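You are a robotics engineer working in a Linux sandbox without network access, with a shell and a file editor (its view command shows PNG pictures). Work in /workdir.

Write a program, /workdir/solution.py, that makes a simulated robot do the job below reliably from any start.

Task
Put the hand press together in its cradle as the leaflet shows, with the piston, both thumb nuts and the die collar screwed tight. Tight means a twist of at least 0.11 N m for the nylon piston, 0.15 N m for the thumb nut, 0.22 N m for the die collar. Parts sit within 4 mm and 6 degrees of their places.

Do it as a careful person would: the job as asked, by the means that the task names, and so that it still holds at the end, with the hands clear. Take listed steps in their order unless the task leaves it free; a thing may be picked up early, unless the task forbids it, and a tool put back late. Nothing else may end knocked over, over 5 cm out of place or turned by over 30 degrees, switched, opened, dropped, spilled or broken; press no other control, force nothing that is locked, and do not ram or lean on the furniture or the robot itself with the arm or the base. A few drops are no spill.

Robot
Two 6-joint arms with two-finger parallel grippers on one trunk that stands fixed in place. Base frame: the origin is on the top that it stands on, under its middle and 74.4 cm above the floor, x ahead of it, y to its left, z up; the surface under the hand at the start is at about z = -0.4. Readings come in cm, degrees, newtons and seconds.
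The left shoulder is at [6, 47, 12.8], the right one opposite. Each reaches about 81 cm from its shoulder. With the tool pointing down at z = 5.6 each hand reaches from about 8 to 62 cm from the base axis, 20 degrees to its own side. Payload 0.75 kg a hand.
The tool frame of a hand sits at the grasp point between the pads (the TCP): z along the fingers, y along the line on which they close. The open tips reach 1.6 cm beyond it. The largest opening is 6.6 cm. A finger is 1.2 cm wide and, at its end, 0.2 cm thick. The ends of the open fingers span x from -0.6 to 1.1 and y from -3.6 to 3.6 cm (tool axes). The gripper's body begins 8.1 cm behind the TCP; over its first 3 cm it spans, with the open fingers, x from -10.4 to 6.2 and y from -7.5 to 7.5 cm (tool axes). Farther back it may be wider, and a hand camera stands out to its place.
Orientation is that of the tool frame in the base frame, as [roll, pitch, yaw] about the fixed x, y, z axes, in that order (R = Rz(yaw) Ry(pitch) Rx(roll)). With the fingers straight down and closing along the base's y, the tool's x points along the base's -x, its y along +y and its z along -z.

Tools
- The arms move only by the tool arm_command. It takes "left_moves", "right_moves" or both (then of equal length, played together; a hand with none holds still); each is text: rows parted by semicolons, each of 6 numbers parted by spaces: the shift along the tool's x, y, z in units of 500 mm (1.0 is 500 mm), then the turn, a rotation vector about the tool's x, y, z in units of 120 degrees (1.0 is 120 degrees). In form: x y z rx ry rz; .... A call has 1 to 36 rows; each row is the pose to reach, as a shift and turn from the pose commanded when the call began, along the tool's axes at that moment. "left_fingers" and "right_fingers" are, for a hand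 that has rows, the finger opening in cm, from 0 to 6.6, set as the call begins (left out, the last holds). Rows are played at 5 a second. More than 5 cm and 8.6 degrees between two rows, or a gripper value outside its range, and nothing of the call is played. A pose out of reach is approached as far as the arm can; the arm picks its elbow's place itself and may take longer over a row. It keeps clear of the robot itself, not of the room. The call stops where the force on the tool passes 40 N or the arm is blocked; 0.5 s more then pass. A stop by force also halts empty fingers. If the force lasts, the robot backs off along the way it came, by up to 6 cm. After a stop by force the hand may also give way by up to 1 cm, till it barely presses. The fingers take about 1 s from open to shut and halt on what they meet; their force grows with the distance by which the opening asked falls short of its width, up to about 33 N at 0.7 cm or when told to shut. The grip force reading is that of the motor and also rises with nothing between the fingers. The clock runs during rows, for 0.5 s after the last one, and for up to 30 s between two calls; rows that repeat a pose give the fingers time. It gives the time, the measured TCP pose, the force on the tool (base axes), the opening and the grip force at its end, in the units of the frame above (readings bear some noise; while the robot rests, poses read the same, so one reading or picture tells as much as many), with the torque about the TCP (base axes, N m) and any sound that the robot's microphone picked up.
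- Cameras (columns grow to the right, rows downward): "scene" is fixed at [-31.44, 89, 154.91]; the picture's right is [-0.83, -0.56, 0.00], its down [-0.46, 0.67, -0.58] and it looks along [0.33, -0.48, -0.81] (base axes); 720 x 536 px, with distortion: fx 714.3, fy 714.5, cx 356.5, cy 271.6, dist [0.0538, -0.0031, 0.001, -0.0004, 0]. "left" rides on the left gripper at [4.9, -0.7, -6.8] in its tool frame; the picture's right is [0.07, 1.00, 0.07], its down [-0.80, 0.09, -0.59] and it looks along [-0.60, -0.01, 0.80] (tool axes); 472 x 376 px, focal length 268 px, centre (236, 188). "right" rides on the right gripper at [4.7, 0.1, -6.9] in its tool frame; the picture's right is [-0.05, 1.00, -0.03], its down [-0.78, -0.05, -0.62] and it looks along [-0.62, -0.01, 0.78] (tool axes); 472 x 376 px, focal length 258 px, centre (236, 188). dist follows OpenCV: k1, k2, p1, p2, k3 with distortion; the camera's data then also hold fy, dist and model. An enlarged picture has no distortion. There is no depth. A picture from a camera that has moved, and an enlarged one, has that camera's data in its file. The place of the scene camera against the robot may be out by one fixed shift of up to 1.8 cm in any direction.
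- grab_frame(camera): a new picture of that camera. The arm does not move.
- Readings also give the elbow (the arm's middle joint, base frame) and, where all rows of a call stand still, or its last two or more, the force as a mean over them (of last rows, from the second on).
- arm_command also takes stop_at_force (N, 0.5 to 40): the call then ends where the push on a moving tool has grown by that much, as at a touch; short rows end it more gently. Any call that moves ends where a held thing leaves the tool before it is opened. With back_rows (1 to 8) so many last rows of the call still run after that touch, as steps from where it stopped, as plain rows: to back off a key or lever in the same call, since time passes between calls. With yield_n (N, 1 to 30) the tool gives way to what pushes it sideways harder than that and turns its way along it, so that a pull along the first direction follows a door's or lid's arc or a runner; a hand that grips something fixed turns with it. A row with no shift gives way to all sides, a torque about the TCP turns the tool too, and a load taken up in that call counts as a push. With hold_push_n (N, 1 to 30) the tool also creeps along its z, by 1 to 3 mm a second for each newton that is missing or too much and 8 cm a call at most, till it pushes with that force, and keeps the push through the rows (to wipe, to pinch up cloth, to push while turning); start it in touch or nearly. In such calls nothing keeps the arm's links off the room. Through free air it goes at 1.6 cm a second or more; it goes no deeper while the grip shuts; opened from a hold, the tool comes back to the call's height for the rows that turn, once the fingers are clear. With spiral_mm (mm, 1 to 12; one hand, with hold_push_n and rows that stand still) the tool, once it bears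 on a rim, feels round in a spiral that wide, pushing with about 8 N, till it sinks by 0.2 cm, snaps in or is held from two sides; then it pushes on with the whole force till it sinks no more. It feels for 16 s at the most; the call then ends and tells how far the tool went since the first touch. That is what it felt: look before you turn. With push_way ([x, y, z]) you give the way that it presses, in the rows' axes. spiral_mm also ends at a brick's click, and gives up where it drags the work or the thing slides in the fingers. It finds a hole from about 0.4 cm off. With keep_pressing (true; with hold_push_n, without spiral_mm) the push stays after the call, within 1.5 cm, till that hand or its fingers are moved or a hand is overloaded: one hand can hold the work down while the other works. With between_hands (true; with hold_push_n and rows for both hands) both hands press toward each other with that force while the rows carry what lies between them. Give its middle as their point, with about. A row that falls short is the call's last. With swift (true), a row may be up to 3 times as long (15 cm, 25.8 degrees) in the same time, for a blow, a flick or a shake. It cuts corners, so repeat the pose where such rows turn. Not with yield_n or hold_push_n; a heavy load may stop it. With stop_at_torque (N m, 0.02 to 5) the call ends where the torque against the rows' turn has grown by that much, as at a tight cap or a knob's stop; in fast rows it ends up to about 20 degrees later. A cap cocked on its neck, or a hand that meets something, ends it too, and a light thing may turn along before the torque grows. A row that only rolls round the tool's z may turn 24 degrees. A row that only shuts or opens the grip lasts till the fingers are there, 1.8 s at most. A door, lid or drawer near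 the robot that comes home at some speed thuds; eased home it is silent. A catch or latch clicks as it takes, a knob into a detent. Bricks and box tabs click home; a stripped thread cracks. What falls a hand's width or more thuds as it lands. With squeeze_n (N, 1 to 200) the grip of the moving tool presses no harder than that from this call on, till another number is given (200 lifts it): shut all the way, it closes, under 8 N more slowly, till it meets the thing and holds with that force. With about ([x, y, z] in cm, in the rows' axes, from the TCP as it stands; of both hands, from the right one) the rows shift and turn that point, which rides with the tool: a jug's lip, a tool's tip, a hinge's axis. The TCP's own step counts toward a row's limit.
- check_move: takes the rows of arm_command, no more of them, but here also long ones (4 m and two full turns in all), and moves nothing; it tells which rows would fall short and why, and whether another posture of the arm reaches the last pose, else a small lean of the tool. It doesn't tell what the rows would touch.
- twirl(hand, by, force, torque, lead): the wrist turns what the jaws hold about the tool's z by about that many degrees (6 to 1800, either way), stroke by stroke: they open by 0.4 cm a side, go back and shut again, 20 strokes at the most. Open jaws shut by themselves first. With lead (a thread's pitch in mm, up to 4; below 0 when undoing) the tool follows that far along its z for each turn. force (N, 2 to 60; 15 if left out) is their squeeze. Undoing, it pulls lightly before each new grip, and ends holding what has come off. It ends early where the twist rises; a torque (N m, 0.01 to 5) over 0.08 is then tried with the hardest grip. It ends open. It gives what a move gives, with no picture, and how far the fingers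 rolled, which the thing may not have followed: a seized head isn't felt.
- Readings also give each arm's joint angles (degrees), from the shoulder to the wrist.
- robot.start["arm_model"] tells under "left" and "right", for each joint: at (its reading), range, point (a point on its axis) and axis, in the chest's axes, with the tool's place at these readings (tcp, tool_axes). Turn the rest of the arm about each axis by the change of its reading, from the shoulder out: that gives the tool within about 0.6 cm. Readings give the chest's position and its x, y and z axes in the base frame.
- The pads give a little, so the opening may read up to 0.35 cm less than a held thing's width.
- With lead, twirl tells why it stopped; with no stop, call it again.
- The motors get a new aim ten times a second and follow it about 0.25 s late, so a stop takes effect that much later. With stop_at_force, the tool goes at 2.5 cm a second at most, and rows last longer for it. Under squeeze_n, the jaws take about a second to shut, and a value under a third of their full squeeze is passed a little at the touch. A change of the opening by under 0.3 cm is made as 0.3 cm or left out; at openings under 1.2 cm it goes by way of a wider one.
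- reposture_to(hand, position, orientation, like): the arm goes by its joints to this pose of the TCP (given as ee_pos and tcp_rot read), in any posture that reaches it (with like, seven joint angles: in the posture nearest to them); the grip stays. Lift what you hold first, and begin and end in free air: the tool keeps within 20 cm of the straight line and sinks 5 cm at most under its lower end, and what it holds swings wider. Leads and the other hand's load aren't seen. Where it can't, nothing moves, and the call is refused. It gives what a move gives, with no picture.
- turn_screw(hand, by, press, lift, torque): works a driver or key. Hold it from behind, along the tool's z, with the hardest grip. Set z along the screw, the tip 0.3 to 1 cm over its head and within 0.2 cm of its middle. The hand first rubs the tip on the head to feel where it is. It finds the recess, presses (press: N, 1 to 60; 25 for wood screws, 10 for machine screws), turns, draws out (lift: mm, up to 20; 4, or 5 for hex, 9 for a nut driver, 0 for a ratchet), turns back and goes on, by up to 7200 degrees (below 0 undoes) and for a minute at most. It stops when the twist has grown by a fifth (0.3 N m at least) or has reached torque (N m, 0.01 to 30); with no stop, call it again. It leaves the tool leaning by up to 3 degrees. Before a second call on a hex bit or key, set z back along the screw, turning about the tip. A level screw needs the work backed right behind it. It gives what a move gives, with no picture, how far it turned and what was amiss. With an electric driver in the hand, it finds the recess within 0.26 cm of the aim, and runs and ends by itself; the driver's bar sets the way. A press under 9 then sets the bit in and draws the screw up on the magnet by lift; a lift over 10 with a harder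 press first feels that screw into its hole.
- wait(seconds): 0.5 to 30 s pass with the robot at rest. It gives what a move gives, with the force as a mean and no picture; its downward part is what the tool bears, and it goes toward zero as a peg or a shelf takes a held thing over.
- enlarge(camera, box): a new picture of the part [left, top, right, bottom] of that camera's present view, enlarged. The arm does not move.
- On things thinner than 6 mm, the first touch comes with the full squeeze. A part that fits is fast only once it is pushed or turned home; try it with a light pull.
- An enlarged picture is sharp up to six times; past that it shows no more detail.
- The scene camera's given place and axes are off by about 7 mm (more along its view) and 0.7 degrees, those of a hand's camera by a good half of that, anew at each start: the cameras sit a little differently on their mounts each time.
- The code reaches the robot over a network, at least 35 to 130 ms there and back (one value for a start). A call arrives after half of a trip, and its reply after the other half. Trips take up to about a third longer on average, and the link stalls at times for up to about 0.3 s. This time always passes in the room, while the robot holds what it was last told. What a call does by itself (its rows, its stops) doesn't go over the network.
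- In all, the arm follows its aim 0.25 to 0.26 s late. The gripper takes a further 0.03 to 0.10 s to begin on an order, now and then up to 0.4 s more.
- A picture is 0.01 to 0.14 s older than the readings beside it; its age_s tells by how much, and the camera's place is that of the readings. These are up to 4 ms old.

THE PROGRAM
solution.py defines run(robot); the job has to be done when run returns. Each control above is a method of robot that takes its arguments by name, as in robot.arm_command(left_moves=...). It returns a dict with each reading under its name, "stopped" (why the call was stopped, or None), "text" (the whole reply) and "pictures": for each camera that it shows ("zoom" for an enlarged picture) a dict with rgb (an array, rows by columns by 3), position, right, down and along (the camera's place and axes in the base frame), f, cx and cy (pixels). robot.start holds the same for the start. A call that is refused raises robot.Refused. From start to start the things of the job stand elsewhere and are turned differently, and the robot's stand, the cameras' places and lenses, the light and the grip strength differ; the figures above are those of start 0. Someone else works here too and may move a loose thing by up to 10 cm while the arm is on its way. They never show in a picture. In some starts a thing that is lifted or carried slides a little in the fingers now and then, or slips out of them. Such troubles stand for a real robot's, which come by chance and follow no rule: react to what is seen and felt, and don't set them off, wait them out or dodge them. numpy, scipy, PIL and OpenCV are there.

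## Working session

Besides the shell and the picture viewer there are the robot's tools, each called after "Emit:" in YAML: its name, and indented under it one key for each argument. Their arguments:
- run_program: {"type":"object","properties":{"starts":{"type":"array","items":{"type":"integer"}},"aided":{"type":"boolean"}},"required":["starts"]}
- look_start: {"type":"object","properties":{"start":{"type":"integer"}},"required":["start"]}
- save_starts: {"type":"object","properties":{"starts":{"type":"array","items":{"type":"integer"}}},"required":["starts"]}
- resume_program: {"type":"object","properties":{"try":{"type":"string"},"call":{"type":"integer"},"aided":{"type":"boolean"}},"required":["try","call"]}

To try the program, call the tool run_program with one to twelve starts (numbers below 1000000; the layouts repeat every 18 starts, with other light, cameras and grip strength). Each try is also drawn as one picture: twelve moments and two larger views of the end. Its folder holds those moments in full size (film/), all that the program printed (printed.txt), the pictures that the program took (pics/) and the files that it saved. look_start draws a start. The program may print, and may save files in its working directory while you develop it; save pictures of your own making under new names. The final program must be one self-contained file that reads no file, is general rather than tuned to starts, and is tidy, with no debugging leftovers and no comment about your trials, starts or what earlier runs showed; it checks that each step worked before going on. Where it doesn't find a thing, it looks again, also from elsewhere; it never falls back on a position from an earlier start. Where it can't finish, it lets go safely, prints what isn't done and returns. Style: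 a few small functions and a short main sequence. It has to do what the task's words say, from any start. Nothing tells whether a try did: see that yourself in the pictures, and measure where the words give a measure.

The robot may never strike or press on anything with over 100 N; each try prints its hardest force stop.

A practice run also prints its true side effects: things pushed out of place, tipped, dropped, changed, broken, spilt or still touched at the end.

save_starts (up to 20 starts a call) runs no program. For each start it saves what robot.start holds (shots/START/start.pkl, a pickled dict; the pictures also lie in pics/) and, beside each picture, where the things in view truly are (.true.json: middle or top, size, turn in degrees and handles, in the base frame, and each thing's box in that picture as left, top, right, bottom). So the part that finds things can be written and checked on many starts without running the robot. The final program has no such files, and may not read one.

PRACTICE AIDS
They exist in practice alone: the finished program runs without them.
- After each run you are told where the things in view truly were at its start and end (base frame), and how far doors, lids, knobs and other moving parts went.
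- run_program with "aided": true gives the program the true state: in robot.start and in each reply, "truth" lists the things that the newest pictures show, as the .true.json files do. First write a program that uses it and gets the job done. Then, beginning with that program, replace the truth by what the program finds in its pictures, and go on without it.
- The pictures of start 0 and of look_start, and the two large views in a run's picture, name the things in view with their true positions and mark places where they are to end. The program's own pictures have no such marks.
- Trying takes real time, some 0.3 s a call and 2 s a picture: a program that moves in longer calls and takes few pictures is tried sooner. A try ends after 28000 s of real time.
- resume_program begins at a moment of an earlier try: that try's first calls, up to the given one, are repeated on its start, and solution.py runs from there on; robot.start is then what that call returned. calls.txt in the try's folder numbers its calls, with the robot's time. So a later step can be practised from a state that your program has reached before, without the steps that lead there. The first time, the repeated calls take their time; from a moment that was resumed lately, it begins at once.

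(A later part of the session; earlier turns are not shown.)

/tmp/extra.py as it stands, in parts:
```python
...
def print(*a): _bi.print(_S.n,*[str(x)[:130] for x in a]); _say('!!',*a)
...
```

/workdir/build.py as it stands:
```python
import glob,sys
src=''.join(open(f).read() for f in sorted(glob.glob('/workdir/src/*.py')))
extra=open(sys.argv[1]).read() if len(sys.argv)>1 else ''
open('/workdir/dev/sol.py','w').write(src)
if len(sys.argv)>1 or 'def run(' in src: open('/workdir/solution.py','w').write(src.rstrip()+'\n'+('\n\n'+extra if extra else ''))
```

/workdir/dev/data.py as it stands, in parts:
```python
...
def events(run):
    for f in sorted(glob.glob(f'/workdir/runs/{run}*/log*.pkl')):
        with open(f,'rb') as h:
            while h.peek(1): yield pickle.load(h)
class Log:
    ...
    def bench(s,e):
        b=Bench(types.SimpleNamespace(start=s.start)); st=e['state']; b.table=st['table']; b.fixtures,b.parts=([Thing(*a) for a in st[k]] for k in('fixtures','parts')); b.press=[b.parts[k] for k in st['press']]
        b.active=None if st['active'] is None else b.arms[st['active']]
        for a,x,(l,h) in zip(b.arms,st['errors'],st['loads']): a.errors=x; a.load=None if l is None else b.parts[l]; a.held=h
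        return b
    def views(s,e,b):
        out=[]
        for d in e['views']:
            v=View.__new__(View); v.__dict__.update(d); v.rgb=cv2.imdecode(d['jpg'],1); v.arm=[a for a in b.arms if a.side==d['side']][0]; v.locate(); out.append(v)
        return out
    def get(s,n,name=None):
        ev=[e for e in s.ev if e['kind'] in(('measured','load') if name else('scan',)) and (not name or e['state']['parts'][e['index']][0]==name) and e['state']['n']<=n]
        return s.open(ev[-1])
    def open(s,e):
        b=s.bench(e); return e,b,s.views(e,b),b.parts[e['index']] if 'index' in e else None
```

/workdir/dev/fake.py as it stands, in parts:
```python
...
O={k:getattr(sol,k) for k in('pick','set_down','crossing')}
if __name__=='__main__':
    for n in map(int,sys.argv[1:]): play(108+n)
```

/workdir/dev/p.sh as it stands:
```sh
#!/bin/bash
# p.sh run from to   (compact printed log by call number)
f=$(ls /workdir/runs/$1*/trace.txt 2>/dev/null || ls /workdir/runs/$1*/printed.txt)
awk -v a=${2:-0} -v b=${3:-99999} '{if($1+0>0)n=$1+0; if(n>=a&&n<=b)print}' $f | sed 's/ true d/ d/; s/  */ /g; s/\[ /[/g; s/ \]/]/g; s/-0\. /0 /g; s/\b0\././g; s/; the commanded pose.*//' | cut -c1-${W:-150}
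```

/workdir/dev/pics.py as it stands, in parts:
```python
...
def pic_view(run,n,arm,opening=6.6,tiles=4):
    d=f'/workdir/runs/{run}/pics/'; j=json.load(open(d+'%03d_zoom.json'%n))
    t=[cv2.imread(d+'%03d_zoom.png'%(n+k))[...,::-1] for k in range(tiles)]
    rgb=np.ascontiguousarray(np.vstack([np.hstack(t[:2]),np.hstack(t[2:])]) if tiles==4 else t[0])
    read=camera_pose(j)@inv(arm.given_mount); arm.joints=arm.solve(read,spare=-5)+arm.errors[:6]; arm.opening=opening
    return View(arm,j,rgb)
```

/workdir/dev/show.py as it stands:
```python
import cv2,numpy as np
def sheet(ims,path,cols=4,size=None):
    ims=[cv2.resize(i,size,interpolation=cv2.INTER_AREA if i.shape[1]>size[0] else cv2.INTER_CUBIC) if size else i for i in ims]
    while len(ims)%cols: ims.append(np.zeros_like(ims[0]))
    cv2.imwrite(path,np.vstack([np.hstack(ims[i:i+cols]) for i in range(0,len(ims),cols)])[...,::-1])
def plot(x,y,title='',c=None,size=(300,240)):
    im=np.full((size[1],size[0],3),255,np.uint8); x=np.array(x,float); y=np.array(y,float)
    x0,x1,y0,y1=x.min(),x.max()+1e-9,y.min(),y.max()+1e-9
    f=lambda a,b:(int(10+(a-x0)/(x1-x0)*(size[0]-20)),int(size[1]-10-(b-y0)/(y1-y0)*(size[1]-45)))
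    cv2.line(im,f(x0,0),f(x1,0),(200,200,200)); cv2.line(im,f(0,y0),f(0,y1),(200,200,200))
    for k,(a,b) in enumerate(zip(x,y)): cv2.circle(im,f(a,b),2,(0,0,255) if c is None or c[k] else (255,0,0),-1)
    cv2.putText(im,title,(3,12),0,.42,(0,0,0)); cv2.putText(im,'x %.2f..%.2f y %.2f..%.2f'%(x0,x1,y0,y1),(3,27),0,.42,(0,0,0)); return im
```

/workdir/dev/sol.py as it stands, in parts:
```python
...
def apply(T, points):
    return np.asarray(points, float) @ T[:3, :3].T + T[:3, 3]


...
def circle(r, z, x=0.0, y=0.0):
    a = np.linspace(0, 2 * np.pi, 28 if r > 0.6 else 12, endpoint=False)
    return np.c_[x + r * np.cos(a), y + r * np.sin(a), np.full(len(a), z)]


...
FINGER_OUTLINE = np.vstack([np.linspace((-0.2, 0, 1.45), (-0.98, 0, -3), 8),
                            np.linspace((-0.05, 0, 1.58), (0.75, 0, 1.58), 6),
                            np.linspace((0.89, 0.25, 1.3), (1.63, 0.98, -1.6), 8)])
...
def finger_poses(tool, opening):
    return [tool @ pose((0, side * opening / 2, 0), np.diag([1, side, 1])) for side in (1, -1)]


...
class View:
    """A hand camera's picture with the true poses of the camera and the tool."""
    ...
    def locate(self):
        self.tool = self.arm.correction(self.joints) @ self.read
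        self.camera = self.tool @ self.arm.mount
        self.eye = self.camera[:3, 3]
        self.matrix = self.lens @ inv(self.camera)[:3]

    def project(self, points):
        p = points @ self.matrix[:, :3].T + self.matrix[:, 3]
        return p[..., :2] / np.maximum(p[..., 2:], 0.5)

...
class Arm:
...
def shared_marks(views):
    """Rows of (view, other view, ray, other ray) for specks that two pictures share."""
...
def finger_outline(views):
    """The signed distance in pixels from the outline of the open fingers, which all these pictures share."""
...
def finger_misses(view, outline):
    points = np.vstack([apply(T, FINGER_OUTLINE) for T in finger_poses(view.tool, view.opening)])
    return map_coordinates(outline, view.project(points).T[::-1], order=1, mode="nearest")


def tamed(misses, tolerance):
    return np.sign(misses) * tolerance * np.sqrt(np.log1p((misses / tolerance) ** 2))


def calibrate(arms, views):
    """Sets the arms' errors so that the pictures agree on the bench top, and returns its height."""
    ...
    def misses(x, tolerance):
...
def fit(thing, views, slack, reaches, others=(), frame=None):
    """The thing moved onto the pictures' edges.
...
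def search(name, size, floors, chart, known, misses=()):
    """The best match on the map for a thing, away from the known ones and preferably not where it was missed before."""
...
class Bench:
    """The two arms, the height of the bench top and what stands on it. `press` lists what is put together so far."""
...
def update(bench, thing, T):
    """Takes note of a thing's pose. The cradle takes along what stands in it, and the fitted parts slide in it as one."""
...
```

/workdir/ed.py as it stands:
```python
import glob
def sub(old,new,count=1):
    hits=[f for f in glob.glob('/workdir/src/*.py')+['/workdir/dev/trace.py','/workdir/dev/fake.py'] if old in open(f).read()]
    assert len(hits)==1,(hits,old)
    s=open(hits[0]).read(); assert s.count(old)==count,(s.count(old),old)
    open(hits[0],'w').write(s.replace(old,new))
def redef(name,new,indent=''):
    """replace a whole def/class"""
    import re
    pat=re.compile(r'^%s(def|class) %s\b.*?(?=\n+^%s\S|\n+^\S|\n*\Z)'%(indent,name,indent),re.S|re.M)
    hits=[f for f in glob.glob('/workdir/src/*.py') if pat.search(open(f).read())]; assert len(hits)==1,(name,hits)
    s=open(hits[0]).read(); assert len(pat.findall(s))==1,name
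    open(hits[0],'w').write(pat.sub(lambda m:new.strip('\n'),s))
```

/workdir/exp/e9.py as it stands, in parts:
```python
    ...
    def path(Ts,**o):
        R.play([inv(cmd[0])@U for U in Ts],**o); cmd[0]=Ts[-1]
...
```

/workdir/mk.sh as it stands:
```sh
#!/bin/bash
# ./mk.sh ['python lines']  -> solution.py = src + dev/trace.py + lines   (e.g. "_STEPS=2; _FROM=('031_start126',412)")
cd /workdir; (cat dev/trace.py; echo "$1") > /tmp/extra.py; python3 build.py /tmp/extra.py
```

Emit:
run_program:
  starts: [364,365,366,367,368,369]

```text
start 364: the program ran to its end; ended at 2418 s after 1982 calls; force stops 0; side effects: none; picture: runs/064_start364/film.png
truly, at the start (base frame, cm): pale press bar middle [22.8, 17.0, 3.2], turned 103.0 degrees; brass barrel middle [43.5, -46.8, 3.8], turned -25.0 degrees; dark press bar middle [33.6, 19.2, 2.6], turned 107.0 degrees; steel die middle [50.2, -51.9, 1.5], turned 25.0 degrees; nylon piston middle [34.8, -55.8, 2.1], turned 0.0 degrees; thumb nut middle [42.7, -36.8, 0.7], turned -74.0 degrees; thumb nut middle [40.2, -56.0, 1.5], turned -118.0 degrees; die collar middle [55.6, -56.7, 1.5], turned -145.0 degrees; press cradle middle [30.8, -20.8, 4.4], turned -75.0 degrees; brass parts board middle [42.7, -55.4, 1.1], turned -45.0 degrees; ribbed bar board middle [27.7, 18.1, 1.0], turned -77.0 degrees; hand press leaflet middle [61.3, -11.6, 13.2], turned -78.0 degrees
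truly, at the end (base frame, cm): pale press bar middle [30.8, -20.7, 5.3], turned 105.0 degrees; brass barrel middle [30.8, -20.8, 9.7], turned -77.0 degrees; dark press bar middle [30.8, -20.8, 7.6], turned 104.0 degrees; steel die middle [30.8, -20.8, 12.9], turned 76.0 degrees; thumb nut middle [31.9, -25.5, 8.9], turned -169.0 degrees; thumb nut middle [29.7, -16.1, 8.9], turned -96.0 degrees; die collar middle [30.8, -20.8, 12.6], turned 86.0 degrees; brass parts board middle [42.7, -55.4, 1.1], turned -45.0 degrees; press cradle middle [30.8, -20.8, 4.4], turned -75.0 degrees; ribbed bar board middle [27.7, 18.1, 1.0], turned -77.0 degrees
The press is put together.

start 365: the program ran to its end; ended at 3308 s after 2486 calls; force stops 0; side effects: none; picture: runs/064_start365/film.png
truly, at the start (base frame, cm): pale press bar middle [26.3, 48.0, 2.7], turned 96.0 degrees; brass barrel middle [31.7, -29.6, 3.7], turned -5.0 degrees; dark press bar middle [35.9, 46.5, 2.0], turned 90.0 degrees; steel die middle [35.4, -13.6, 1.1], turned -171.0 degrees; nylon piston middle [44.3, -33.2, 1.5], turned 28.0 degrees; thumb nut middle [27.4, -13.5, 1.1], turned 152.0 degrees; thumb nut middle [42.2, -14.4, 1.1], turned 48.0 degrees; die collar middle [44.1, -18.1, 1.2], turned -113.0 degrees; press cradle middle [25.7, 9.9, 4.4], turned -87.0 degrees; hand press leaflet middle [59.7, 4.1, 12.8], turned -91.0 degrees; ribbed bar board middle [30.4, 47.4, 0.5], turned -99.0 degrees; brass parts board middle [34.8, -23.6, 0.7], turned -99.0 degrees
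truly, at the end (base frame, cm): pale press bar middle [25.7, 9.9, 5.3], turned 93.0 degrees; brass barrel middle [31.7, -29.6, 3.7], turned -5.0 degrees; dark press bar middle [35.9, 46.5, 2.0], turned 90.0 degrees; steel die middle [35.4, -13.6, 1.1], turned -171.0 degrees; nylon piston middle [44.3, -33.2, 1.5], turned 28.0 degrees; thumb nut middle [27.4, -13.5, 1.1], turned 152.0 degrees; thumb nut middle [42.2, -14.4, 1.1], turned 48.0 degrees; die collar middle [44.1, -18.1, 1.2], turned -113.0 degrees; ribbed bar board middle [30.4, 47.4, 0.5], turned -99.0 degrees; brass parts board middle [34.8, -23.6, 0.7], turned -99.0 degrees; press cradle middle [25.7, 9.9, 4.4], turned -87.0 degrees
pale bar: the pale bar tips in the fingers
piston: the piston was not where it was expected
piston: the piston was not where it was expected
piston: the piston was not where it was expected
piston: the piston was not where it was expected
piston: the piston was not where it was expected
piston: the piston was not where it was expected
piston: the piston was not where it was expected
piston: the piston was not where it was expected
piston: the piston was not where it was expected
piston: the piston was not where it was expected
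piston: the piston was not where it was expected
piston: the piston was not where it was expected
piston: the piston was not where it was expected
piston: the piston was not where it was expected
piston: the piston was not where it was expected
piston: the piston was not where it was expected
piston: the piston was not where it was expected
piston: the piston was not where it was expected
piston: the piston was not where it was expected
piston: the piston was not where it was expected
Stopped, as the piston could not be fitted. Not fitted: dark bar, barrel, piston, collar, nut, nut, die.

start 366: the program ran to its end; ended at 2315 s after 1935 calls; force stops 0; side effects: none; picture: runs/064_start366/film.png
truly, at the start (base frame, cm): pale press bar middle [20.8, 16.0, 2.5], turned 126.0 degrees; brass barrel middle [40.6, -40.2, 3.0], turned -109.0 degrees; dark press bar middle [29.8, 22.5, 1.9], turned -54.0 degrees; steel die middle [32.1, -38.7, 0.6], turned 43.0 degrees; nylon piston middle [34.7, -53.9, 0.9], turned 121.0 degrees; thumb nut middle [49.5, -35.4, 0.6], turned 123.0 degrees; thumb nut middle [37.3, -61.4, -0.2], turned -77.0 degrees; die collar middle [45.0, -55.3, 0.7], turned 39.0 degrees; brass parts board middle [42.6, -45.6, 0.2], turned -80.0 degrees; press cradle middle [29.9, -17.3, 3.6], turned -80.0 degrees; ribbed bar board middle [24.9, 19.0, 0.2], turned -54.0 degrees; hand press leaflet middle [61.5, -15.2, 12.4], turned -81.0 degrees
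truly, at the end (base frame, cm): pale press bar middle [29.9, -17.3, 4.5], turned 100.0 degrees; brass barrel middle [29.9, -17.3, 8.9], turned -82.0 degrees; dark press bar middle [29.9, -17.3, 6.8], turned -80.0 degrees; steel die middle [29.9, -17.3, 12.2], turned 21.0 degrees; thumb nut middle [30.6, -22.1, 8.2], turned 122.0 degrees; die collar middle [29.9, -17.3, 11.9], turned 110.0 degrees; brass parts board middle [42.6, -45.6, 0.2], turned -80.0 degrees; ribbed bar board middle [24.9, 19.0, 0.2], turned -54.0 degrees; press cradle middle [29.9, -17.3, 3.6], turned -80.0 degrees
The press is put together.

start 367: the program ran to its end; ended at 2469 s after 1942 calls; force stops 0; side effects: none; picture: runs/064_start367/film.png
truly, at the start (base frame, cm): pale press bar middle [30.0, 40.1, 3.4], turned 91.0 degrees; brass barrel middle [40.1, -19.6, 3.9], turned -90.0 degrees; dark press bar middle [39.0, 38.4, 2.7], turned -99.0 degrees; steel die middle [35.1, -41.3, 1.6], turned -177.0 degrees; nylon piston middle [46.5, -29.3, 2.2], turned -106.0 degrees; thumb nut middle [48.4, -35.4, 1.6], turned 176.0 degrees; thumb nut middle [45.6, -38.9, 1.6], turned 7.0 degrees; die collar middle [48.1, -42.8, 1.6], turned 48.0 degrees; press cradle middle [29.3, -1.8, 4.7], turned -89.0 degrees; ribbed bar board middle [34.0, 39.3, 1.0], turned -99.0 degrees; hand press leaflet middle [61.0, 1.6, 13.3], turned -85.0 degrees; brass parts board middle [38.7, -34.0, 1.2], turned -78.0 degrees
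truly, at the end (base frame, cm): pale press bar middle [29.3, -1.9, 5.6], turned 91.0 degrees; brass barrel middle [29.3, -2.0, 10.3], turned -89.0 degrees; dark press bar middle [29.3, -2.0, 8.1], turned -89.0 degrees; steel die middle [29.3, -2.0, 13.7], turned -109.0 degrees; thumb nut middle [29.4, -7.1, 9.5], turned 109.0 degrees; thumb nut middle [29.2, 3.1, 9.5], turned 154.0 degrees; die collar middle [29.3, -2.0, 13.4], turned -47.0 degrees; ribbed bar board middle [34.0, 39.3, 1.0], turned -99.0 degrees; brass parts board middle [38.6, -34.0, 1.2], turned -78.0 degrees
The press is put together.

start 368: the program ran to its end; ended at 3511 s after 2732 calls; force stops 0; side effects: none; picture: runs/064_start368/film.png
truly, at the start (base frame, cm): pale press bar middle [26.6, 45.6, 3.2], turned 80.0 degrees; brass barrel middle [39.6, -19.6, 3.9], turned 116.0 degrees; dark press bar middle [39.1, 42.0, 2.6], turned 102.0 degrees; steel die middle [44.8, -14.1, 1.2], turned 140.0 degrees; nylon piston middle [25.6, -37.2, 1.3], turned -79.0 degrees; thumb nut middle [29.2, -15.6, 1.5], turned 170.0 degrees; thumb nut middle [32.1, -25.6, 1.5], turned -47.0 degrees; die collar middle [31.0, -36.0, 0.8], turned 103.0 degrees; brass parts board middle [34.4, -21.7, 1.1], turned -87.0 degrees; press cradle middle [25.0, 8.2, 4.6], turned -87.0 degrees; hand press leaflet middle [57.6, 3.4, 13.3], turned -90.0 degrees; ribbed bar board middle [32.1, 43.9, 1.0], turned -91.0 degrees
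truly, at the end (base frame, cm): pale press bar middle [25.0, 8.0, 5.4], turned 93.0 degrees; brass barrel middle [25.0, 8.1, 9.9], turned 93.0 degrees; dark press bar middle [25.0, 8.1, 7.8], turned 93.0 degrees; steel die middle [25.1, 8.1, 13.2], turned 66.0 degrees; thumb nut middle [25.3, 3.1, 9.1], turned -44.0 degrees; thumb nut middle [24.8, 13.0, 9.1], turned 136.0 degrees; die collar middle [25.0, 8.1, 12.9], turned -136.0 degrees; ribbed bar board middle [32.1, 43.9, 1.0], turned -91.0 degrees; brass parts board middle [34.1, -22.0, 1.1], turned -87.0 degrees; press cradle middle [25.0, 8.2, 4.6], turned -87.0 degrees
die: the die was not where it was expected
die: the die was not where it was expected
The press is put together.

start 369: the program ran to its end; ended at 3191 s after 2489 calls; force stops 0; side effects: none; picture: runs/064_start369/film.png
truly, at the start (base frame, cm): pale press bar middle [23.4, 40.1, 2.5], turned 99.0 degrees; brass barrel middle [38.7, -32.4, 3.1], turned 172.0 degrees; dark press bar middle [31.7, 39.4, 1.9], turned 103.0 degrees; steel die middle [24.2, -22.4, 0.7], turned 66.0 degrees; nylon piston middle [29.6, -39.4, 1.4], turned 18.0 degrees; thumb nut middle [17.3, -22.5, 0.0], turned 92.0 degrees; thumb nut middle [36.7, -38.0, 0.7], turned 140.0 degrees; die collar middle [39.0, -24.8, 0.8], turned 35.0 degrees; press cradle middle [23.3, 3.6, 3.8], turned -93.0 degrees; hand press leaflet middle [56.2, 1.4, 12.5], turned -99.0 degrees; ribbed bar board middle [28.5, 39.9, 0.2], turned -92.0 degrees; brass parts board middle [29.7, -29.3, 0.3], turned -94.0 degrees
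truly, at the end (base frame, cm): pale press bar middle [23.3, 3.8, 4.7], turned -93.0 degrees; brass barrel middle [23.4, 3.9, 9.2], turned -95.0 degrees; dark press bar middle [23.3, 3.9, 7.1], turned 86.0 degrees; steel die middle [23.3, 3.9, 12.6], turned 122.0 degrees; thumb nut middle [23.8, 8.9, 8.5], turned -49.0 degrees; thumb nut middle [22.9, -1.1, 8.5], turned 61.0 degrees; die collar middle [23.4, 3.9, 12.3], turned 53.0 degrees; ribbed bar board middle [28.5, 39.9, 0.2], turned -92.0 degrees; brass parts board middle [29.7, -29.2, 0.4], turned -94.0 degrees
The press is put together.
```

```bash
cd /workdir; ls runs/064_start365/pics | grep png | sed 's/_zoom.png//' | sort -n | awk '$1>=1 && $1<=800 {if($1!=p+1){if(s)printf "%s+%d ",s,p-s+1; s=$1}; p=$1}'; python3 - <<'E'
import glob,re,cv2,numpy as np,json
d='/workdir/runs/064_start365/pics/'
ns=sorted(int(re.search(r'(\d+)_zoom',f).group(1)) for f in glob.glob(d+'*_zoom.png')); S=set(ns)
one=[n for n in ns if n-1 not in S and n+1 not in S]; print(one)
out=[]
for n in one[:30]:
    im=cv2.resize(cv2.imread(d+'%03d_zoom.png'%n),(220,176),interpolation=cv2.INTER_AREA); cv2.putText(im,str(n),(5,18),0,.55,(0,255,0),2); out.append(im)
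while len(out)%6: out.append(out[0]*0)
cv2.imwrite('/tmp/a.png',np.vstack([np.hstack(out[i:i+6]) for i in range(0,len(out),6)]))
E
```

```text
006+4 012+4 017+1 019+3 024+4 030+4 037+4 043+4 048+3 052+1 055+4 061+4 068+4 074+4 079+4 086+4 092+4 100+4 106+4 111+4 117+4 122+4 129+4 134+4 140+4 145+4 151+4 158+4 163+4 169+4 175+4 181+4 187+4 192+4 197+4 203+4 208+4 213+4 223+4 237+4 256+4 262+4 267+4 272+4 277+4 282+1 284+3 295+4 308+4 315+8 329+4 340+4 356+4 367+8 377+8 386+8 397+1 400+1 403+1 405+4 410+4 415+4 420+4 426+4 431+4 436+4 444+1 446+1 448+1 453+4 458+4 463+4 468+4 473+4 480+4 485+4 490+4 495+4 500+4 507+4 512+4 517+4 523+4 528+4 536+4 541+4 546+4 551+4 556+4 562+4 568+4 573+4 578+4 583+4 589+4 594+4 600+4 605+4 610+4 618+1 621+1 623+1 625+4 630+4 635+4 640+4 645+4 650+3 654+1 656+4 664+1 667+1 669+1 672+4 677+4 682+4 687+4 692+4 699+4 704+4 709+4 714+4 719+4 725+4 730+4 735+4 741+4 746+4 753+4 758+4 763+4 768+4 773+4 779+4 785+4 790+4 795+4 [17, 52, 282, 397, 400, 403, 444, 446, 448, 618, 621, 623, 654, 664, 667, 669, 835, 838, 840, 878, 880, 882, 1047, 1050, 1052, 1092, 1094, 1096, 1259, 1261, 1263, 1306, 1308, 1310, 1474, 1476, 1478, 1520, 1522, 1524, 1688, 1690, 1692, 1734, 1736, 1738, 1901, 1903, 1905, 1950, 1954, 1957, 2121, 2125, 2128, 2171, 2175, 2178, 2342, 2346, 2349, 2392, 2396, 2399]
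```

View /tmp/a.png

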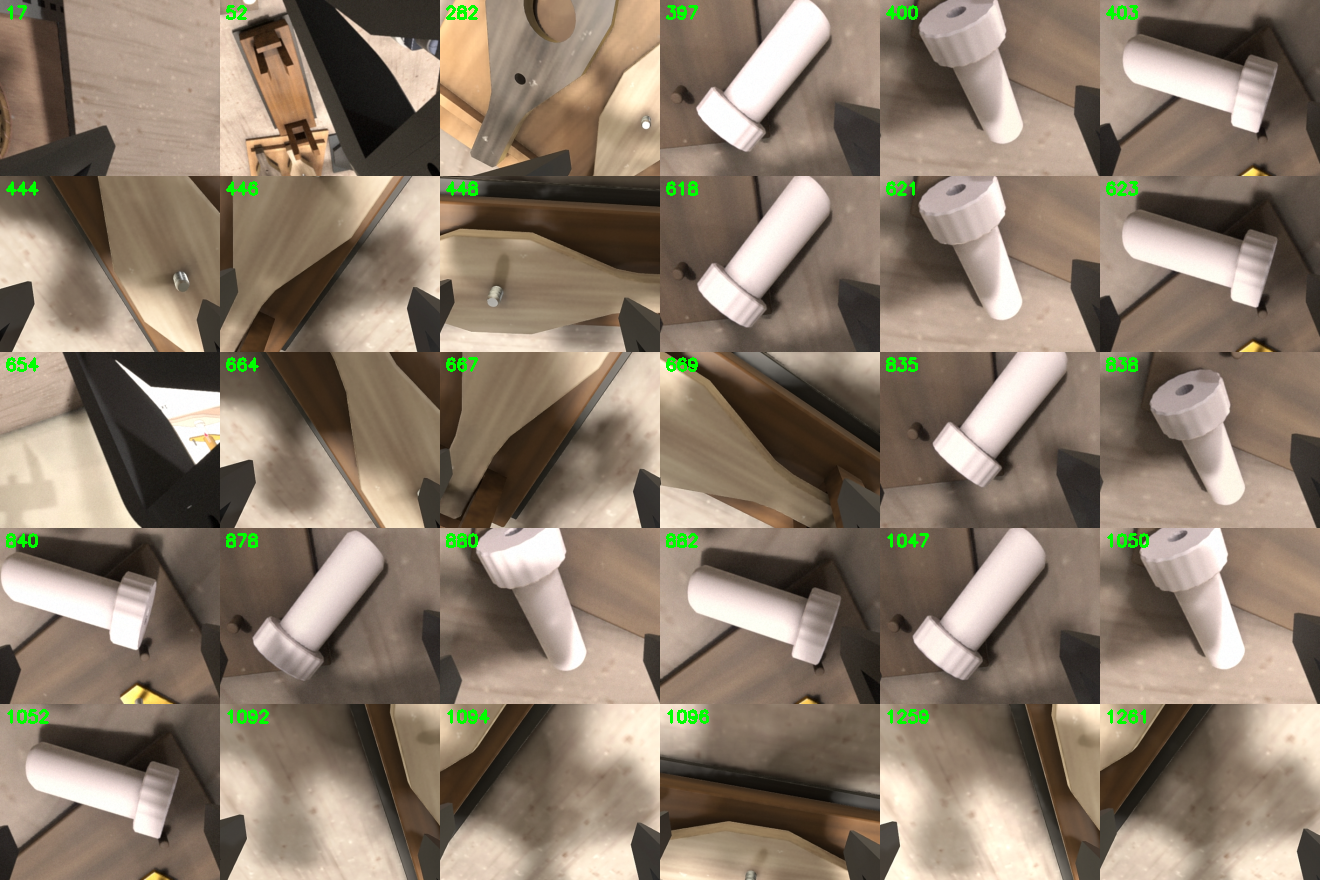

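```bash
cd /workdir && ./mk.sh "_STEPS=2; _TRIES=2"
```

```text
(no output)
```

Emit:
run_program:
  starts: [365]
  aided: true

```text
start 365: the program ran to its end; ended at 650 s after 587 calls; force stops 0; side effects: none; picture: runs/065_start365/film.png
truly, at the start (base frame, cm): pale press bar middle [26.3, 48.0, 2.7], turned 96.0 degrees; brass barrel middle [31.7, -29.6, 3.7], turned -5.0 degrees; dark press bar middle [35.9, 46.5, 2.0], turned 90.0 degrees; steel die middle [35.4, -13.6, 1.1], turned -171.0 degrees; nylon piston middle [44.3, -33.2, 1.5], turned 28.0 degrees; thumb nut middle [27.4, -13.5, 1.1], turned 152.0 degrees; thumb nut middle [42.2, -14.4, 1.1], turned 48.0 degrees; die collar middle [44.1, -18.1, 1.2], turned -113.0 degrees; press cradle middle [25.7, 9.9, 4.4], turned -87.0 degrees; hand press leaflet middle [59.7, 4.1, 12.8], turned -91.0 degrees; ribbed bar board middle [30.4, 47.4, 0.5], turned -99.0 degrees; brass parts board middle [34.8, -23.6, 0.7], turned -99.0 degrees
truly, at the end (base frame, cm): pale press bar middle [25.7, 9.8, 5.3], turned 93.0 degrees; brass barrel middle [31.7, -29.6, 3.7], turned -5.0 degrees; dark press bar middle [35.9, 46.5, 2.0], turned 90.0 degrees; steel die middle [35.4, -13.6, 1.1], turned -171.0 degrees; nylon piston middle [44.3, -33.2, 1.5], turned 28.0 degrees; thumb nut middle [27.4, -13.5, 1.1], turned 152.0 degrees; thumb nut middle [42.2, -14.4, 1.1], turned 48.0 degrees; die collar middle [44.1, -18.1, 1.2], turned -113.0 degrees; press cradle middle [25.7, 9.9, 4.4], turned -87.0 degrees; ribbed bar board middle [30.4, 47.4, 0.5], turned -99.0 degrees; brass parts board middle [34.8, -23.6, 0.7], turned -99.0 degrees; hand press leaflet middle [59.7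, 4.1, 12.8], turned -91.0 degrees
235 pale bar: the pale bar sits too awkwardly in the hand
423 piston: the piston was not where it was expected
587 piston: the piston was not where it was expected
587 DEV ABORT
587 end real 717 cpu 143 rss 567
```

```bash
cd /workdir; W=260 dev/p.sh 065_start365 | grep -v "stroke\|home\|sink" | head -50
```

```text
 160 166 scan 30
 160 166 marks 5119
 160 166 survey table -.40 size 1.074 real 183 crad .69 (26,10) t0 | dark .75 (37,46) t1 | pale .80 (27,48) t1 | barr .59 (32,-30) t1 | pist .55 (44,-33) t103 | coll .58 (44,-18) t2 | nut .64 (28,-14) t2 | nut .62 (42,-15) t4 | die .62 (36,-14) t1 | leaf .45 (
 160 166 ===== pale bar real 183
 160 166 attempt
 175 204 see l cradle 3 m0.80 at [26.07 9.85 4.43] moved [-.03 -.01 .01] tilt .3 d[.4 -.1 .] tilt 0 yaw -87.0
 190 216 see l pale bar 3 m0.70 at [26.98 47.96 2.77] moved [-.01 -.02 .05] tilt .8 d[.7 0 .1] tilt 0 yaw 96.0
 191 216 pick left pale bar lean 0 strain .7
 201 235 see l pale bar 1 m0.76 at [27. 47.91 2.78] moved [.02 -.05 .] tilt .1 d[.7 -.1 .1] tilt 0 yaw 96.0
 215 248 hand pale bar m0.69 open .22 shift [-.09 .01 .12] turn [.2 .8 -.] d[.7 -.1 .1] tilt 1 yaw 96.0
 222 258 hand pale bar m0.79 open .22 shift [.04 .05 .17] turn [.4 1. -.2] d[.3 -.1 -.] tilt 3 yaw 94.0
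 226 258 see l cradle 1 m0.74 at [26.09 9.87 4.54] moved [.02 .02 .11] tilt .1 d[.4 0 .1] tilt 0 yaw -87.0
 235 276 hand pale bar m0.72 open .17 shift [-.21 -.01 1.91] turn [-.5 10.8 .1] d[.3 .1 .1] tilt 10 yaw 94.0
 235 276 lower pale bar False height 3.89
 235 276 !! pale bar: the pale bar sits too awkwardly in the hand
 235 276 attempt
 244 287 hand pale bar m0.13 open .17 shift [-.03 -.07 .07] turn [-.1 1. .4] d[.3 .2 1.6] tilt 9 yaw 99.0
 251 298 set down pale bar [11.95 8.73 .94]
 267 311 see l cradle 3 m0.77 at [26.08 9.87 4.55] moved [.01 .02 .11] tilt .4 d[.4 0 .1] tilt 0 yaw -87.0
 284 322 see l pale bar 3 m0.75 at [11.98 8.55 .81] moved [.03 -.19 -.13] tilt .5 d[.4 . .] tilt 0 yaw 100.0
 284 322 pick left pale bar lean 0 strain 3.9
 294 341 see l pale bar 1 m0.65 at [12.01 8.54 .72] moved [.03 0 -.09] tilt .1 d[.4 . -.1] tilt 0 yaw 100.0
 308 354 hand pale bar m0.58 open .22 shift [-.01 .05 -.13] turn [.5 -1.1 -.1] d[.4 .1 -.1] tilt 1 yaw 100.0
 314 359 hand pale bar m0.82 open .22 shift [. -.04 .01] turn [. .1 .1] d[.4 0 .] tilt 1 yaw 93.0
 318 359 see l cradle 1 m0.79 at [26.08 9.86 4.54] moved [. -.02 -.03] tilt .1 d[.4 0 .1] tilt 0 yaw -87.0
 327 377 hand pale bar m0.85 open .22 shift [.01 .04 .02] turn [0 .4 .1] d[.4 0 .] tilt 0 yaw 93.0
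 336 384 hand pale bar m0.84 open .22 shift [.02 -.04 .03] turn [0 .1 .] d[.4 0 .] tilt 0 yaw 93.0
 350 396 hand pale bar m0.83 open .22 shift [-.05 .01 .03] turn [. 0 -.1] d[.4 -.1 .] tilt 0 yaw 93.0
 350 396 lower pale bar True height -.11
 379 411 see l cradle 3 m0.77 at [26.08 9.85 4.49] moved [0 -.03 -.08] tilt .3 d[.4 -.1 .1] tilt 0 yaw -87.0
 379 411 see l pale bar 3 m0.87 at [26.11 9.69 5.37] moved [.06 -.16 -.03] tilt 1.0 d[.4 -.1 .1] tilt 0 yaw 93.0
 379 411 finish pale bar True [-.15 -.07 -.03] tilt 1.0 yaw -.0
 379 411 ===== piston real 409
 379 411 attempt
 388 430 see r piston 3 m0.26 at [44.71 -33.48 .89] moved [.29 -.03 -.63] tilt 99.7 d[.4 -.3 -.6] tilt 105 yaw 28.0
 423 456 scan 7
 423 456 seek piston [44.5 -33.5 1.57] tilt 103 m0.58 [44.5 -33.5 1.57] d[.2 -.3 .1] tilt 105 yaw 28.0
 423 456 !! piston: the piston was not where it was expected
 423 456 attempt
 429 486 see r piston 3 m0.25 at [44.62 -33.52 1.06] moved [.11 -.03 -.5] tilt 98.5 d[.3 -.3 -.4] tilt 105 yaw 28.0
 587 650 scan 30
 587 650 seek piston [44.5 -33.5 1.57] tilt 103 m0.20 [26.23 20.08 8.85] d[.2 -.3 .1] tilt 105 yaw 28.0
 587 650 !! piston: the piston was not where it was expected
 587 650 attempt
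 587 650 !! DEV ABORT
 587 650 !! end real 717 cpu 143 rss 567
```

```bash
cd /workdir/dev && cat > t_365.py <<'E'
from data import *
import sol
for run,n,name in (('065_start365',388,'piston'),('062_start351',2533,'collar')):
    L=Log(run); e,b,v,th=L.get(n,name); print(run)
    for a in b.arms: print(a.side,a.errors,'f',a.focal)
    terms=[0.5,0.5,0.3,8,8,8,0.001],[0.8,0.5,0.3,0.2,0.15,0.15]
    for x in v:
        s=fit(th,[x],*terms); print('  single m%.2f'%s.match,s.middle,'joints',x.joints.round(0))
    ev=[e for e in L.ev if e['kind']=='scan'][0]; views=L.views(ev,b); ims=[]
    for a in b.arms:
        own=[x for x in views if x.arm is a]; o=finger_outline(own); m=finger_misses(own[0],o); print(a.side,len(own),'finger misses',m.round(0).astype(int))
        g=np.percentile([cv2.cvtColor(x.rgb,cv2.COLOR_RGB2GRAY) for x in own],65,axis=0).astype(np.uint8); im=cv2.cvtColor(g,cv2.COLOR_GRAY2BGR); im[abs(o)<.6]=(0,0,255)
        for u in own[0].project(np.vstack([apply(T,FINGER_OUTLINE) for T in finger_poses(own[0].tool,own[0].opening)])): cv2.circle(im,tuple(int(k) for k in u),3,(0,255,0),-1)
        ims.append(cv2.resize(im,None,fx=.7,fy=.7,interpolation=cv2.INTER_AREA))
    if n==388: cv2.imwrite('/tmp/a.png',np.hstack(ims))
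E=[]
for r in sorted(glob.glob('/workdir/runs/062_start*')):
    for e in events(r.split('/')[-1]):
        if e['kind']=='state': E+=e['state']['errors']; break
print(np.array(E))
E
python3 t_365.py
```

```text
065_start365
right [ 0.18 -0.14 -0.06 -1.43 -0.39 -2.09 -0.43  0.46  0.43 -0.72 -0.73  0.11] f 229.5
left [ 0.6  -0.11 -0.11 -0.74 -1.66 -0.32  0.42  0.24  0.09 -0.02 -0.05 -0.06] f 229.5
  single m0.74 [ 44.49 -33.23   1.32] joints [ 20.  15. 100.   1.  66. 122.]
  single m0.59 [ 44.38 -33.63   1.39] joints [20. 15. 99.  1. 68.  2.]
  single m0.79 [ 44.8  -33.55   1.36] joints [  20.   15.   99.    1.   68. -118.]
right 15 finger misses [ -2  -1  -1   0   1   2   3   4  -5  -8 -11 -12 -12 -13 -18  -6  -3   0   3   7  11  15   7   8   0   0  12   2  -2  -1   7   5   0  -1  -1  -1 -21 -25 -26 -27 -16 -12 -19 -23]
left 15 finger misses [-1  0  0  0  1  2  3  3  0  0  0  0  0  0  1  1  1  0  0 -1 -1 -2 -1 -1  0  0  0  1  1  1  0  0  0  0  0  1  1  1  1  0  0  0 -1 -2]
062_start351
right [ 1.21  0.44 -0.44 -2.23 -0.5   1.72 -0.16 -0.19  0.    0.37 -0.19 -0.09] f 269.0
left [ 0.35 -0.16  0.13 -1.68  1.22  1.34 -0.15  0.25  0.46 -0.08 -0.17  0.32] f 276.2
  single m0.71 [ 39.22 -24.47   0.98] joints [ 33.  14. 105.   2.  62. 118.]
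  single m0.72 [ 38.95 -24.66   1.01] joints [ 33.  11. 101.   2.  67. -17.]
  single m0.59 [ 38.98 -24.67   0.73] joints [  33.   15.  104.    2.   62. -121.]
right 15 finger misses [  4   3   3   4  17   3   4  13   4   9   9   6   5   4  -8  -9 -10  -4  -3  -2  -5 -11  -1  -2  -2  -2  -3  -3  -3  -4  -1  -1  -1  -1   0   0   0   0   0   0   0   0   0  -1]
left 15 finger misses [-1  0  0  0  1  1  2  2 -1 -1 -1 -1 -1 -1  1  1  0  0  0  0 -1 -1  1  0  0  0  0 -1 -1 -2  1  1  1  1  1  1  0  0  0  0  0  0  0 -3]
[[ 0.46  0.19 -0.37 -2.59 -0.12  0.47  0.32 -0.11 -0.02  0.09  0.25  0.22]
 [-0.45 -0.49  0.31  2.37 -2.28 -2.58 -0.01 -0.22  0.39 -0.19  0.14 -0.14]
 [ 0.16 -0.3   0.39 -1.48 -0.68 -2.14  0.05 -0.54 -0.53  0.12 -0.07  0.35]
 [ 0.67 -0.27  0.04 -0.76 -1.82 -0.1  -0.35  0.45  0.25 -0.14  0.14  0.23]
 [-1.6   0.25 -0.4   2.83  2.69 -1.82 -0.71  0.13  0.67 -0.49  0.29  0.28]
 [ 0.18  0.09  0.21  0.8  -1.24  0.27 -0.39 -0.14  0.22 -0.1   0.12 -0.26]
 [ 0.54 -0.12 -0.17  0.13 -0.76  1.89  0.18 -0.45 -0.54 -0.11 -0.26 -0.1 ]
 [ 0.14  0.29 -0.6  -1.9   2.52 -4.07  0.46  0.33 -0.83  0.06 -0.18 -0.15]
 [ 0.18  0.47 -0.08 -0.77  0.26 -0.64 -0.4   0.25  0.   -0.62 -0.12  0.24]
 [-1.32  0.19 -0.09  3.56  0.72 -0.41 -0.11  0.13 -0.02 -0.13 -0.12  0.03]
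 [ 1.21  0.44 -0.44 -2.23 -0.5   1.72 -0.16 -0.19  0.    0.37 -0.19 -0.09]
 [ 0.35 -0.16  0.13 -1.68  1.22  1.34 -0.15  0.25  0.46 -0.08 -0.17  0.32]
 [ 0.49  0.17 -0.27 -2.58 -0.2   0.33 -0.89  0.27  0.19  0.49  0.15  0.08]
 [-0.35 -0.41  0.25  2.33 -2.2  -2.47 -0.5  -0.09  0.44  0.18 -0.11  0.15]
 [-1.22 -0.29 -0.08  5.2  -1.99 -0.04 -0.59 -0.05  0.61  0.06 -0.32 -0.3 ]
 [-1.06 -0.15  0.1   0.68  0.52 -1.22  0.44 -0.15 -0.35  0.27  0.09 -0.53]
 [-1.75 -0.21  0.08  3.64  1.4  -2.32  0.01 -0.03  0.   -0.17  0.56  0.13]
 [-0.95 -0.08 -0.25  3.3   0.36 -0.74 -0.33  0.25  0.26 -0.1   0.45 -0.26]
 [ 0.6  -0.15  0.24 -0.66  0.47 -0.2  -0.63  0.03  1.01  0.03 -0.11 -0.09]
 [ 0.7   0.13  0.1  -2.6   1.4  -1.79  0.12  0.09 -0.45 -0.3  -0.09 -0.43]
 [ 1.73 -0.1  -0.07 -5.12 -0.17  2.58  0.4  -0.21 -0.6   0.25  0.2  -0.05]
 [ 1.27  0.33 -0.71 -3.    0.24  1.78 -0.12  0.54 -0.39 -0.14  0.31 -0.46]
 [-1.54 -0.29  0.25  2.9   0.81 -0.3  -0.14  0.27 -0.53 -0.09  0.16  0.21]
 [ 0.67  0.14 -0.15 -0.76 -0.88  1.56  0.21  0.37  0.19  0.01  0.03  0.23]]
```

View /tmp/a.png

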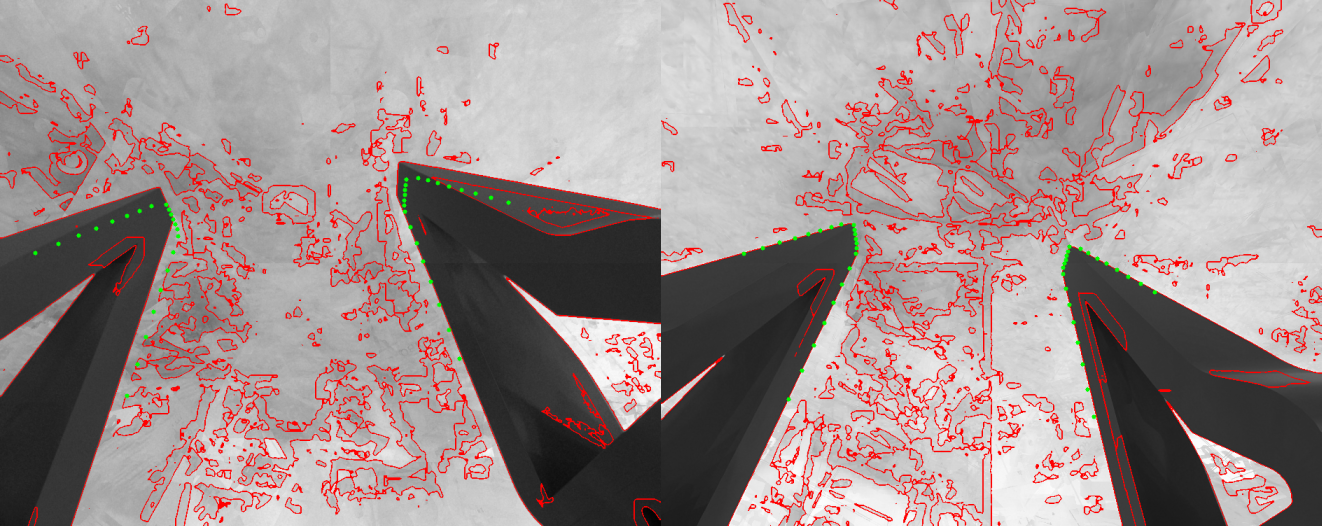

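```bash
cd /workdir/dev && mkdir -p /tmp/cal && cat > t_cal1.py <<'E'
from data import *
cv2.setNumThreads(1)
runs=['065_start365']+sorted((r.split('/')[-1] for r in glob.glob('/workdir/runs/0[456][0-9]_start*') if r.split('/')[-1][:3] in('047','048','052','054','057','062')),reverse=True)
for run in runs[int(sys.argv[1])::2]:
    if os.path.exists(f'/tmp/cal/{run}.pkl'): continue
    L=Log.__new__(Log); ev=events(run); L.start=next(ev)['start']; e=next(x for x in ev if x['kind']=='scan'); st=next(x for x in ev if x['kind']=='state')['state']
    b=L.bench(e); v=L.views(e,b); rows=shared_marks(v)
    grey=[np.percentile([cv2.cvtColor(x.rgb,cv2.COLOR_RGB2GRAY) for x in v if x.arm is a],65,axis=0).astype(np.float32) for a in b.arms]
    pickle.dump(dict(start=L.start,rows=rows,grey=grey,views=[{k:d[k] for k in d if k!='jpg'} for d in e['views']],errors=st['errors'],table=st['table']),open(f'/tmp/cal/{run}.pkl','wb'))
E
export OPENBLAS_NUM_THREADS=1; (timeout 500 python3 t_cal1.py 0 &  timeout 500 python3 t_cal1.py 1; wait); ls /tmp/cal | wc -l
```

```text
73
```

```bash
cd /workdir/dev && cat > t_cal2.py <<'E'
from data import *
import sol,inspect
cv2.setNumThreads(1)
def outline(grey,ratio):
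    grey=cv2.GaussianBlur(grey,(0,0),1); near=np.ones((25,25)); dark,light=cv2.erode(grey,near),cv2.dilate(grey,near)
    finger=np.where((light-dark>25)&(dark<ratio),grey<(dark+light)/2,grey<70).astype(np.uint8)
    o,i=(cv2.distanceTransform(m,cv2.DIST_L2,cv2.DIST_MASK_PRECISE) for m in(1-finger,finger))
    return cv2.GaussianBlur(np.where(finger,.5-i,o-.5),(0,0),1)
def load(f):
    d=pickle.load(open(f,'rb')); b=Bench(types.SimpleNamespace(start=d['start'])); views=[]
    for a,x in zip(b.arms,d['errors']): a.errors=x
    for p in d['views']:
        v=View.__new__(View); v.__dict__.update(p); v.arm=[a for a in b.arms if a.side==p['side']][0]; v.rgb=cv2.cvtColor(d['grey'][b.arms.index(v.arm)].round().astype(np.uint8),cv2.COLOR_GRAY2RGB); v.locate(); views.append(v)
    return d,b,views,[[v for v in views if v.arm is a][0] for a in b.arms]
if __name__=='__main__':
  rows=[]
  for f in sorted(glob.glob('/tmp/cal/*.pkl')):
    d,b,views,first=load(f)
    for v,g in zip(first,d['grey']):
        m=abs(finger_misses(v,outline(g,999)))
        u=v.project(np.vstack([apply(T,FINGER_OUTLINE) for T in finger_poses(v.tool,v.opening)])).astype(int); u=u[(u>0).all(1)&(u<g.shape[::-1]).all(1)]
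        gg=cv2.GaussianBlur(g,(0,0),1); k=np.ones((25,25)); dk,lt=cv2.erode(gg,k)[u[:,1],u[:,0]],cv2.dilate(gg,k)[u[:,1],u[:,0]]
        rows.append((np.percentile(m,75),f[9:-4],v.arm.side,np.median(m),dk.max(),lt.min(),(dk/lt).max()))
  rows.sort(reverse=True)
  for r in rows[:10]: print('p75 %.1f %s %s med %.1f dark<=%.0f light>=%.0f ratio %.2f'%r)
  A=np.array([r[4:] for r in rows[3:]]); print(np.percentile(A,[0,5,50,95,100],axis=0))
E
python3 t_cal2.py
```

```text
p75 12.5 065_start365 right med 5.8 dark<=158 light>=60 ratio 0.93
p75 4.5 062_start351 right med 3.1 dark<=180 light>=85 ratio 0.92
p75 2.1 048_start278 left med 0.7 dark<=62 light>=164 ratio 0.36
p75 1.9 057_start322 left med 0.9 dark<=61 light>=155 ratio 0.35
p75 1.8 062_start352 right med 0.5 dark<=69 light>=155 ratio 0.40
p75 1.7 054_start309 right med 0.7 dark<=47 light>=136 ratio 0.30
p75 1.6 048_start283 right med 0.9 dark<=66 light>=147 ratio 0.42
p75 1.5 052_start294 right med 1.0 dark<=55 light>=118 ratio 0.46
p75 1.5 054_start314 right med 0.7 dark<=55 light>=142 ratio 0.37
p75 1.5 054_start317 right med 0.8 dark<=65 light>=154 ratio 0.37
[[ 38.1  100.14   0.26]
 [ 43.04 107.47   0.28]
 [ 55.72 142.85   0.35]
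 [ 70.   179.16   0.46]
 [ 81.02 224.5    0.54]]
```

```bash
cd /workdir && python3 - <<'E'
from ed import sub
sub('''np.where(light - dark > 25, grey < (dark + light) / 2, grey < 70)''','''np.where((light - dark > 25) & (dark < 0.62 * light), grey < (dark + light) / 2, grey < 70)''')
sub('''    def misses(x, tolerance):''','''    def misses(x, tolerance, finger_weight=3):''')
sub('''3 * tamed(fingers, 2 * tolerance)''','''finger_weight * tamed(fingers, 2 * tolerance)''')
sub('''    for tolerance in (20, 3, 0.8):
        x = least_squares(misses, x, args=(tolerance,), max_nfev=15).x
''','''    # The marks alone come first: from far off, the fingers could be drawn to a wrong outline.
    for terms in ((20, 0), (3, 0), (3, 3), (0.8, 3)):
        x = least_squares(misses, x, args=terms, max_nfev=15).x
''')
E
python3 build.py; cd dev; cat > t_cal3.py <<'E'
from t_cal2 import *
fs=sorted(glob.glob('/tmp/cal/*.pkl'),reverse=True)[int(sys.argv[1])::2]
ls=sol.least_squares
for f in fs:
    d,b,views,first=load(f); sol.shared_marks=lambda v:d['rows']; t=time.time()
    P=lambda:[v.project(np.vstack([apply(T,FINGER_OUTLINE) for T in finger_poses(v.tool,v.opening)])) for v in first]
    old=P(); stages=[]
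    def spy(fun,x,args,**k):
        r=ls(fun,x,args=args,**k); fun(r.x,*args); stages.append(P()); return r
    sol.least_squares=spy
    z=calibrate(b.arms,views); new=P()
    for k,v in enumerate(first):
        m=abs(finger_misses(v,outline(d['grey'][k],999)))
        print('%.1f'%np.percentile(m,75),f[9:-4],v.arm.side,'change %.1f marks-only %.1f derr %.2f dz %.3f %.0fs'%(np.median(norm(new[k]-old[k],axis=1)),np.median(norm(new[k]-stages[1][k],axis=1)),abs(v.arm.errors-d['errors'][k]).max(),z-d['table'],time.time()-t),flush=True)
E
export OPENBLAS_NUM_THREADS=1; (timeout 400 python3 t_cal3.py 0 > /tmp/c0.txt 2>&1 &  timeout 400 python3 t_cal3.py 1 > /tmp/c1.txt 2>&1; wait); cat /tmp/c0.txt /tmp/c1.txt | wc -l; echo worst finger miss; cat /tmp/c[01].txt | sort -rn | head -4; echo most changed; cat /tmp/c[01].txt | sort -k5 -rn | head -6; echo marks-only farthest;  cat /tmp/c[01].txt | sort -k7 -rn | head -3
```

```text
146
worst finger miss
2.2 048_start278 left change 0.3 marks-only 9.2 derr 0.10 dz 0.017 6s
2.1 048_start283 right change 0.9 marks-only 6.1 derr 0.28 dz 0.020 8s
1.8 057_start322 left change 0.5 marks-only 8.5 derr 0.19 dz -0.007 6s
1.7 052_start294 right change 0.3 marks-only 5.7 derr 0.05 dz 0.054 6s
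most changed
1.3 065_start365 right change 26.1 marks-only 4.1 derr 0.78 dz 0.070 7s
0.4 062_start351 right change 11.8 marks-only 8.4 derr 0.78 dz -0.385 7s
2.1 048_start283 right change 0.9 marks-only 6.1 derr 0.28 dz 0.020 8s
0.9 057_start319 right change 0.8 marks-only 5.0 derr 0.21 dz 0.009 7s
1.5 054_start314 right change 0.7 marks-only 8.1 derr 0.30 dz -0.000 8s
1.4 048_start275 right change 0.7 marks-only 3.6 derr 0.07 dz -0.056 6s
marks-only farthest
1.1 057_start320 left change 0.3 marks-only 11.8 derr 0.09 dz -0.018 7s
1.2 054_start314 left change 0.5 marks-only 10.3 derr 0.13 dz -0.000 8s
1.1 052_start296 left change 0.3 marks-only 10.1 derr 0.09 dz 0.017 7s
```

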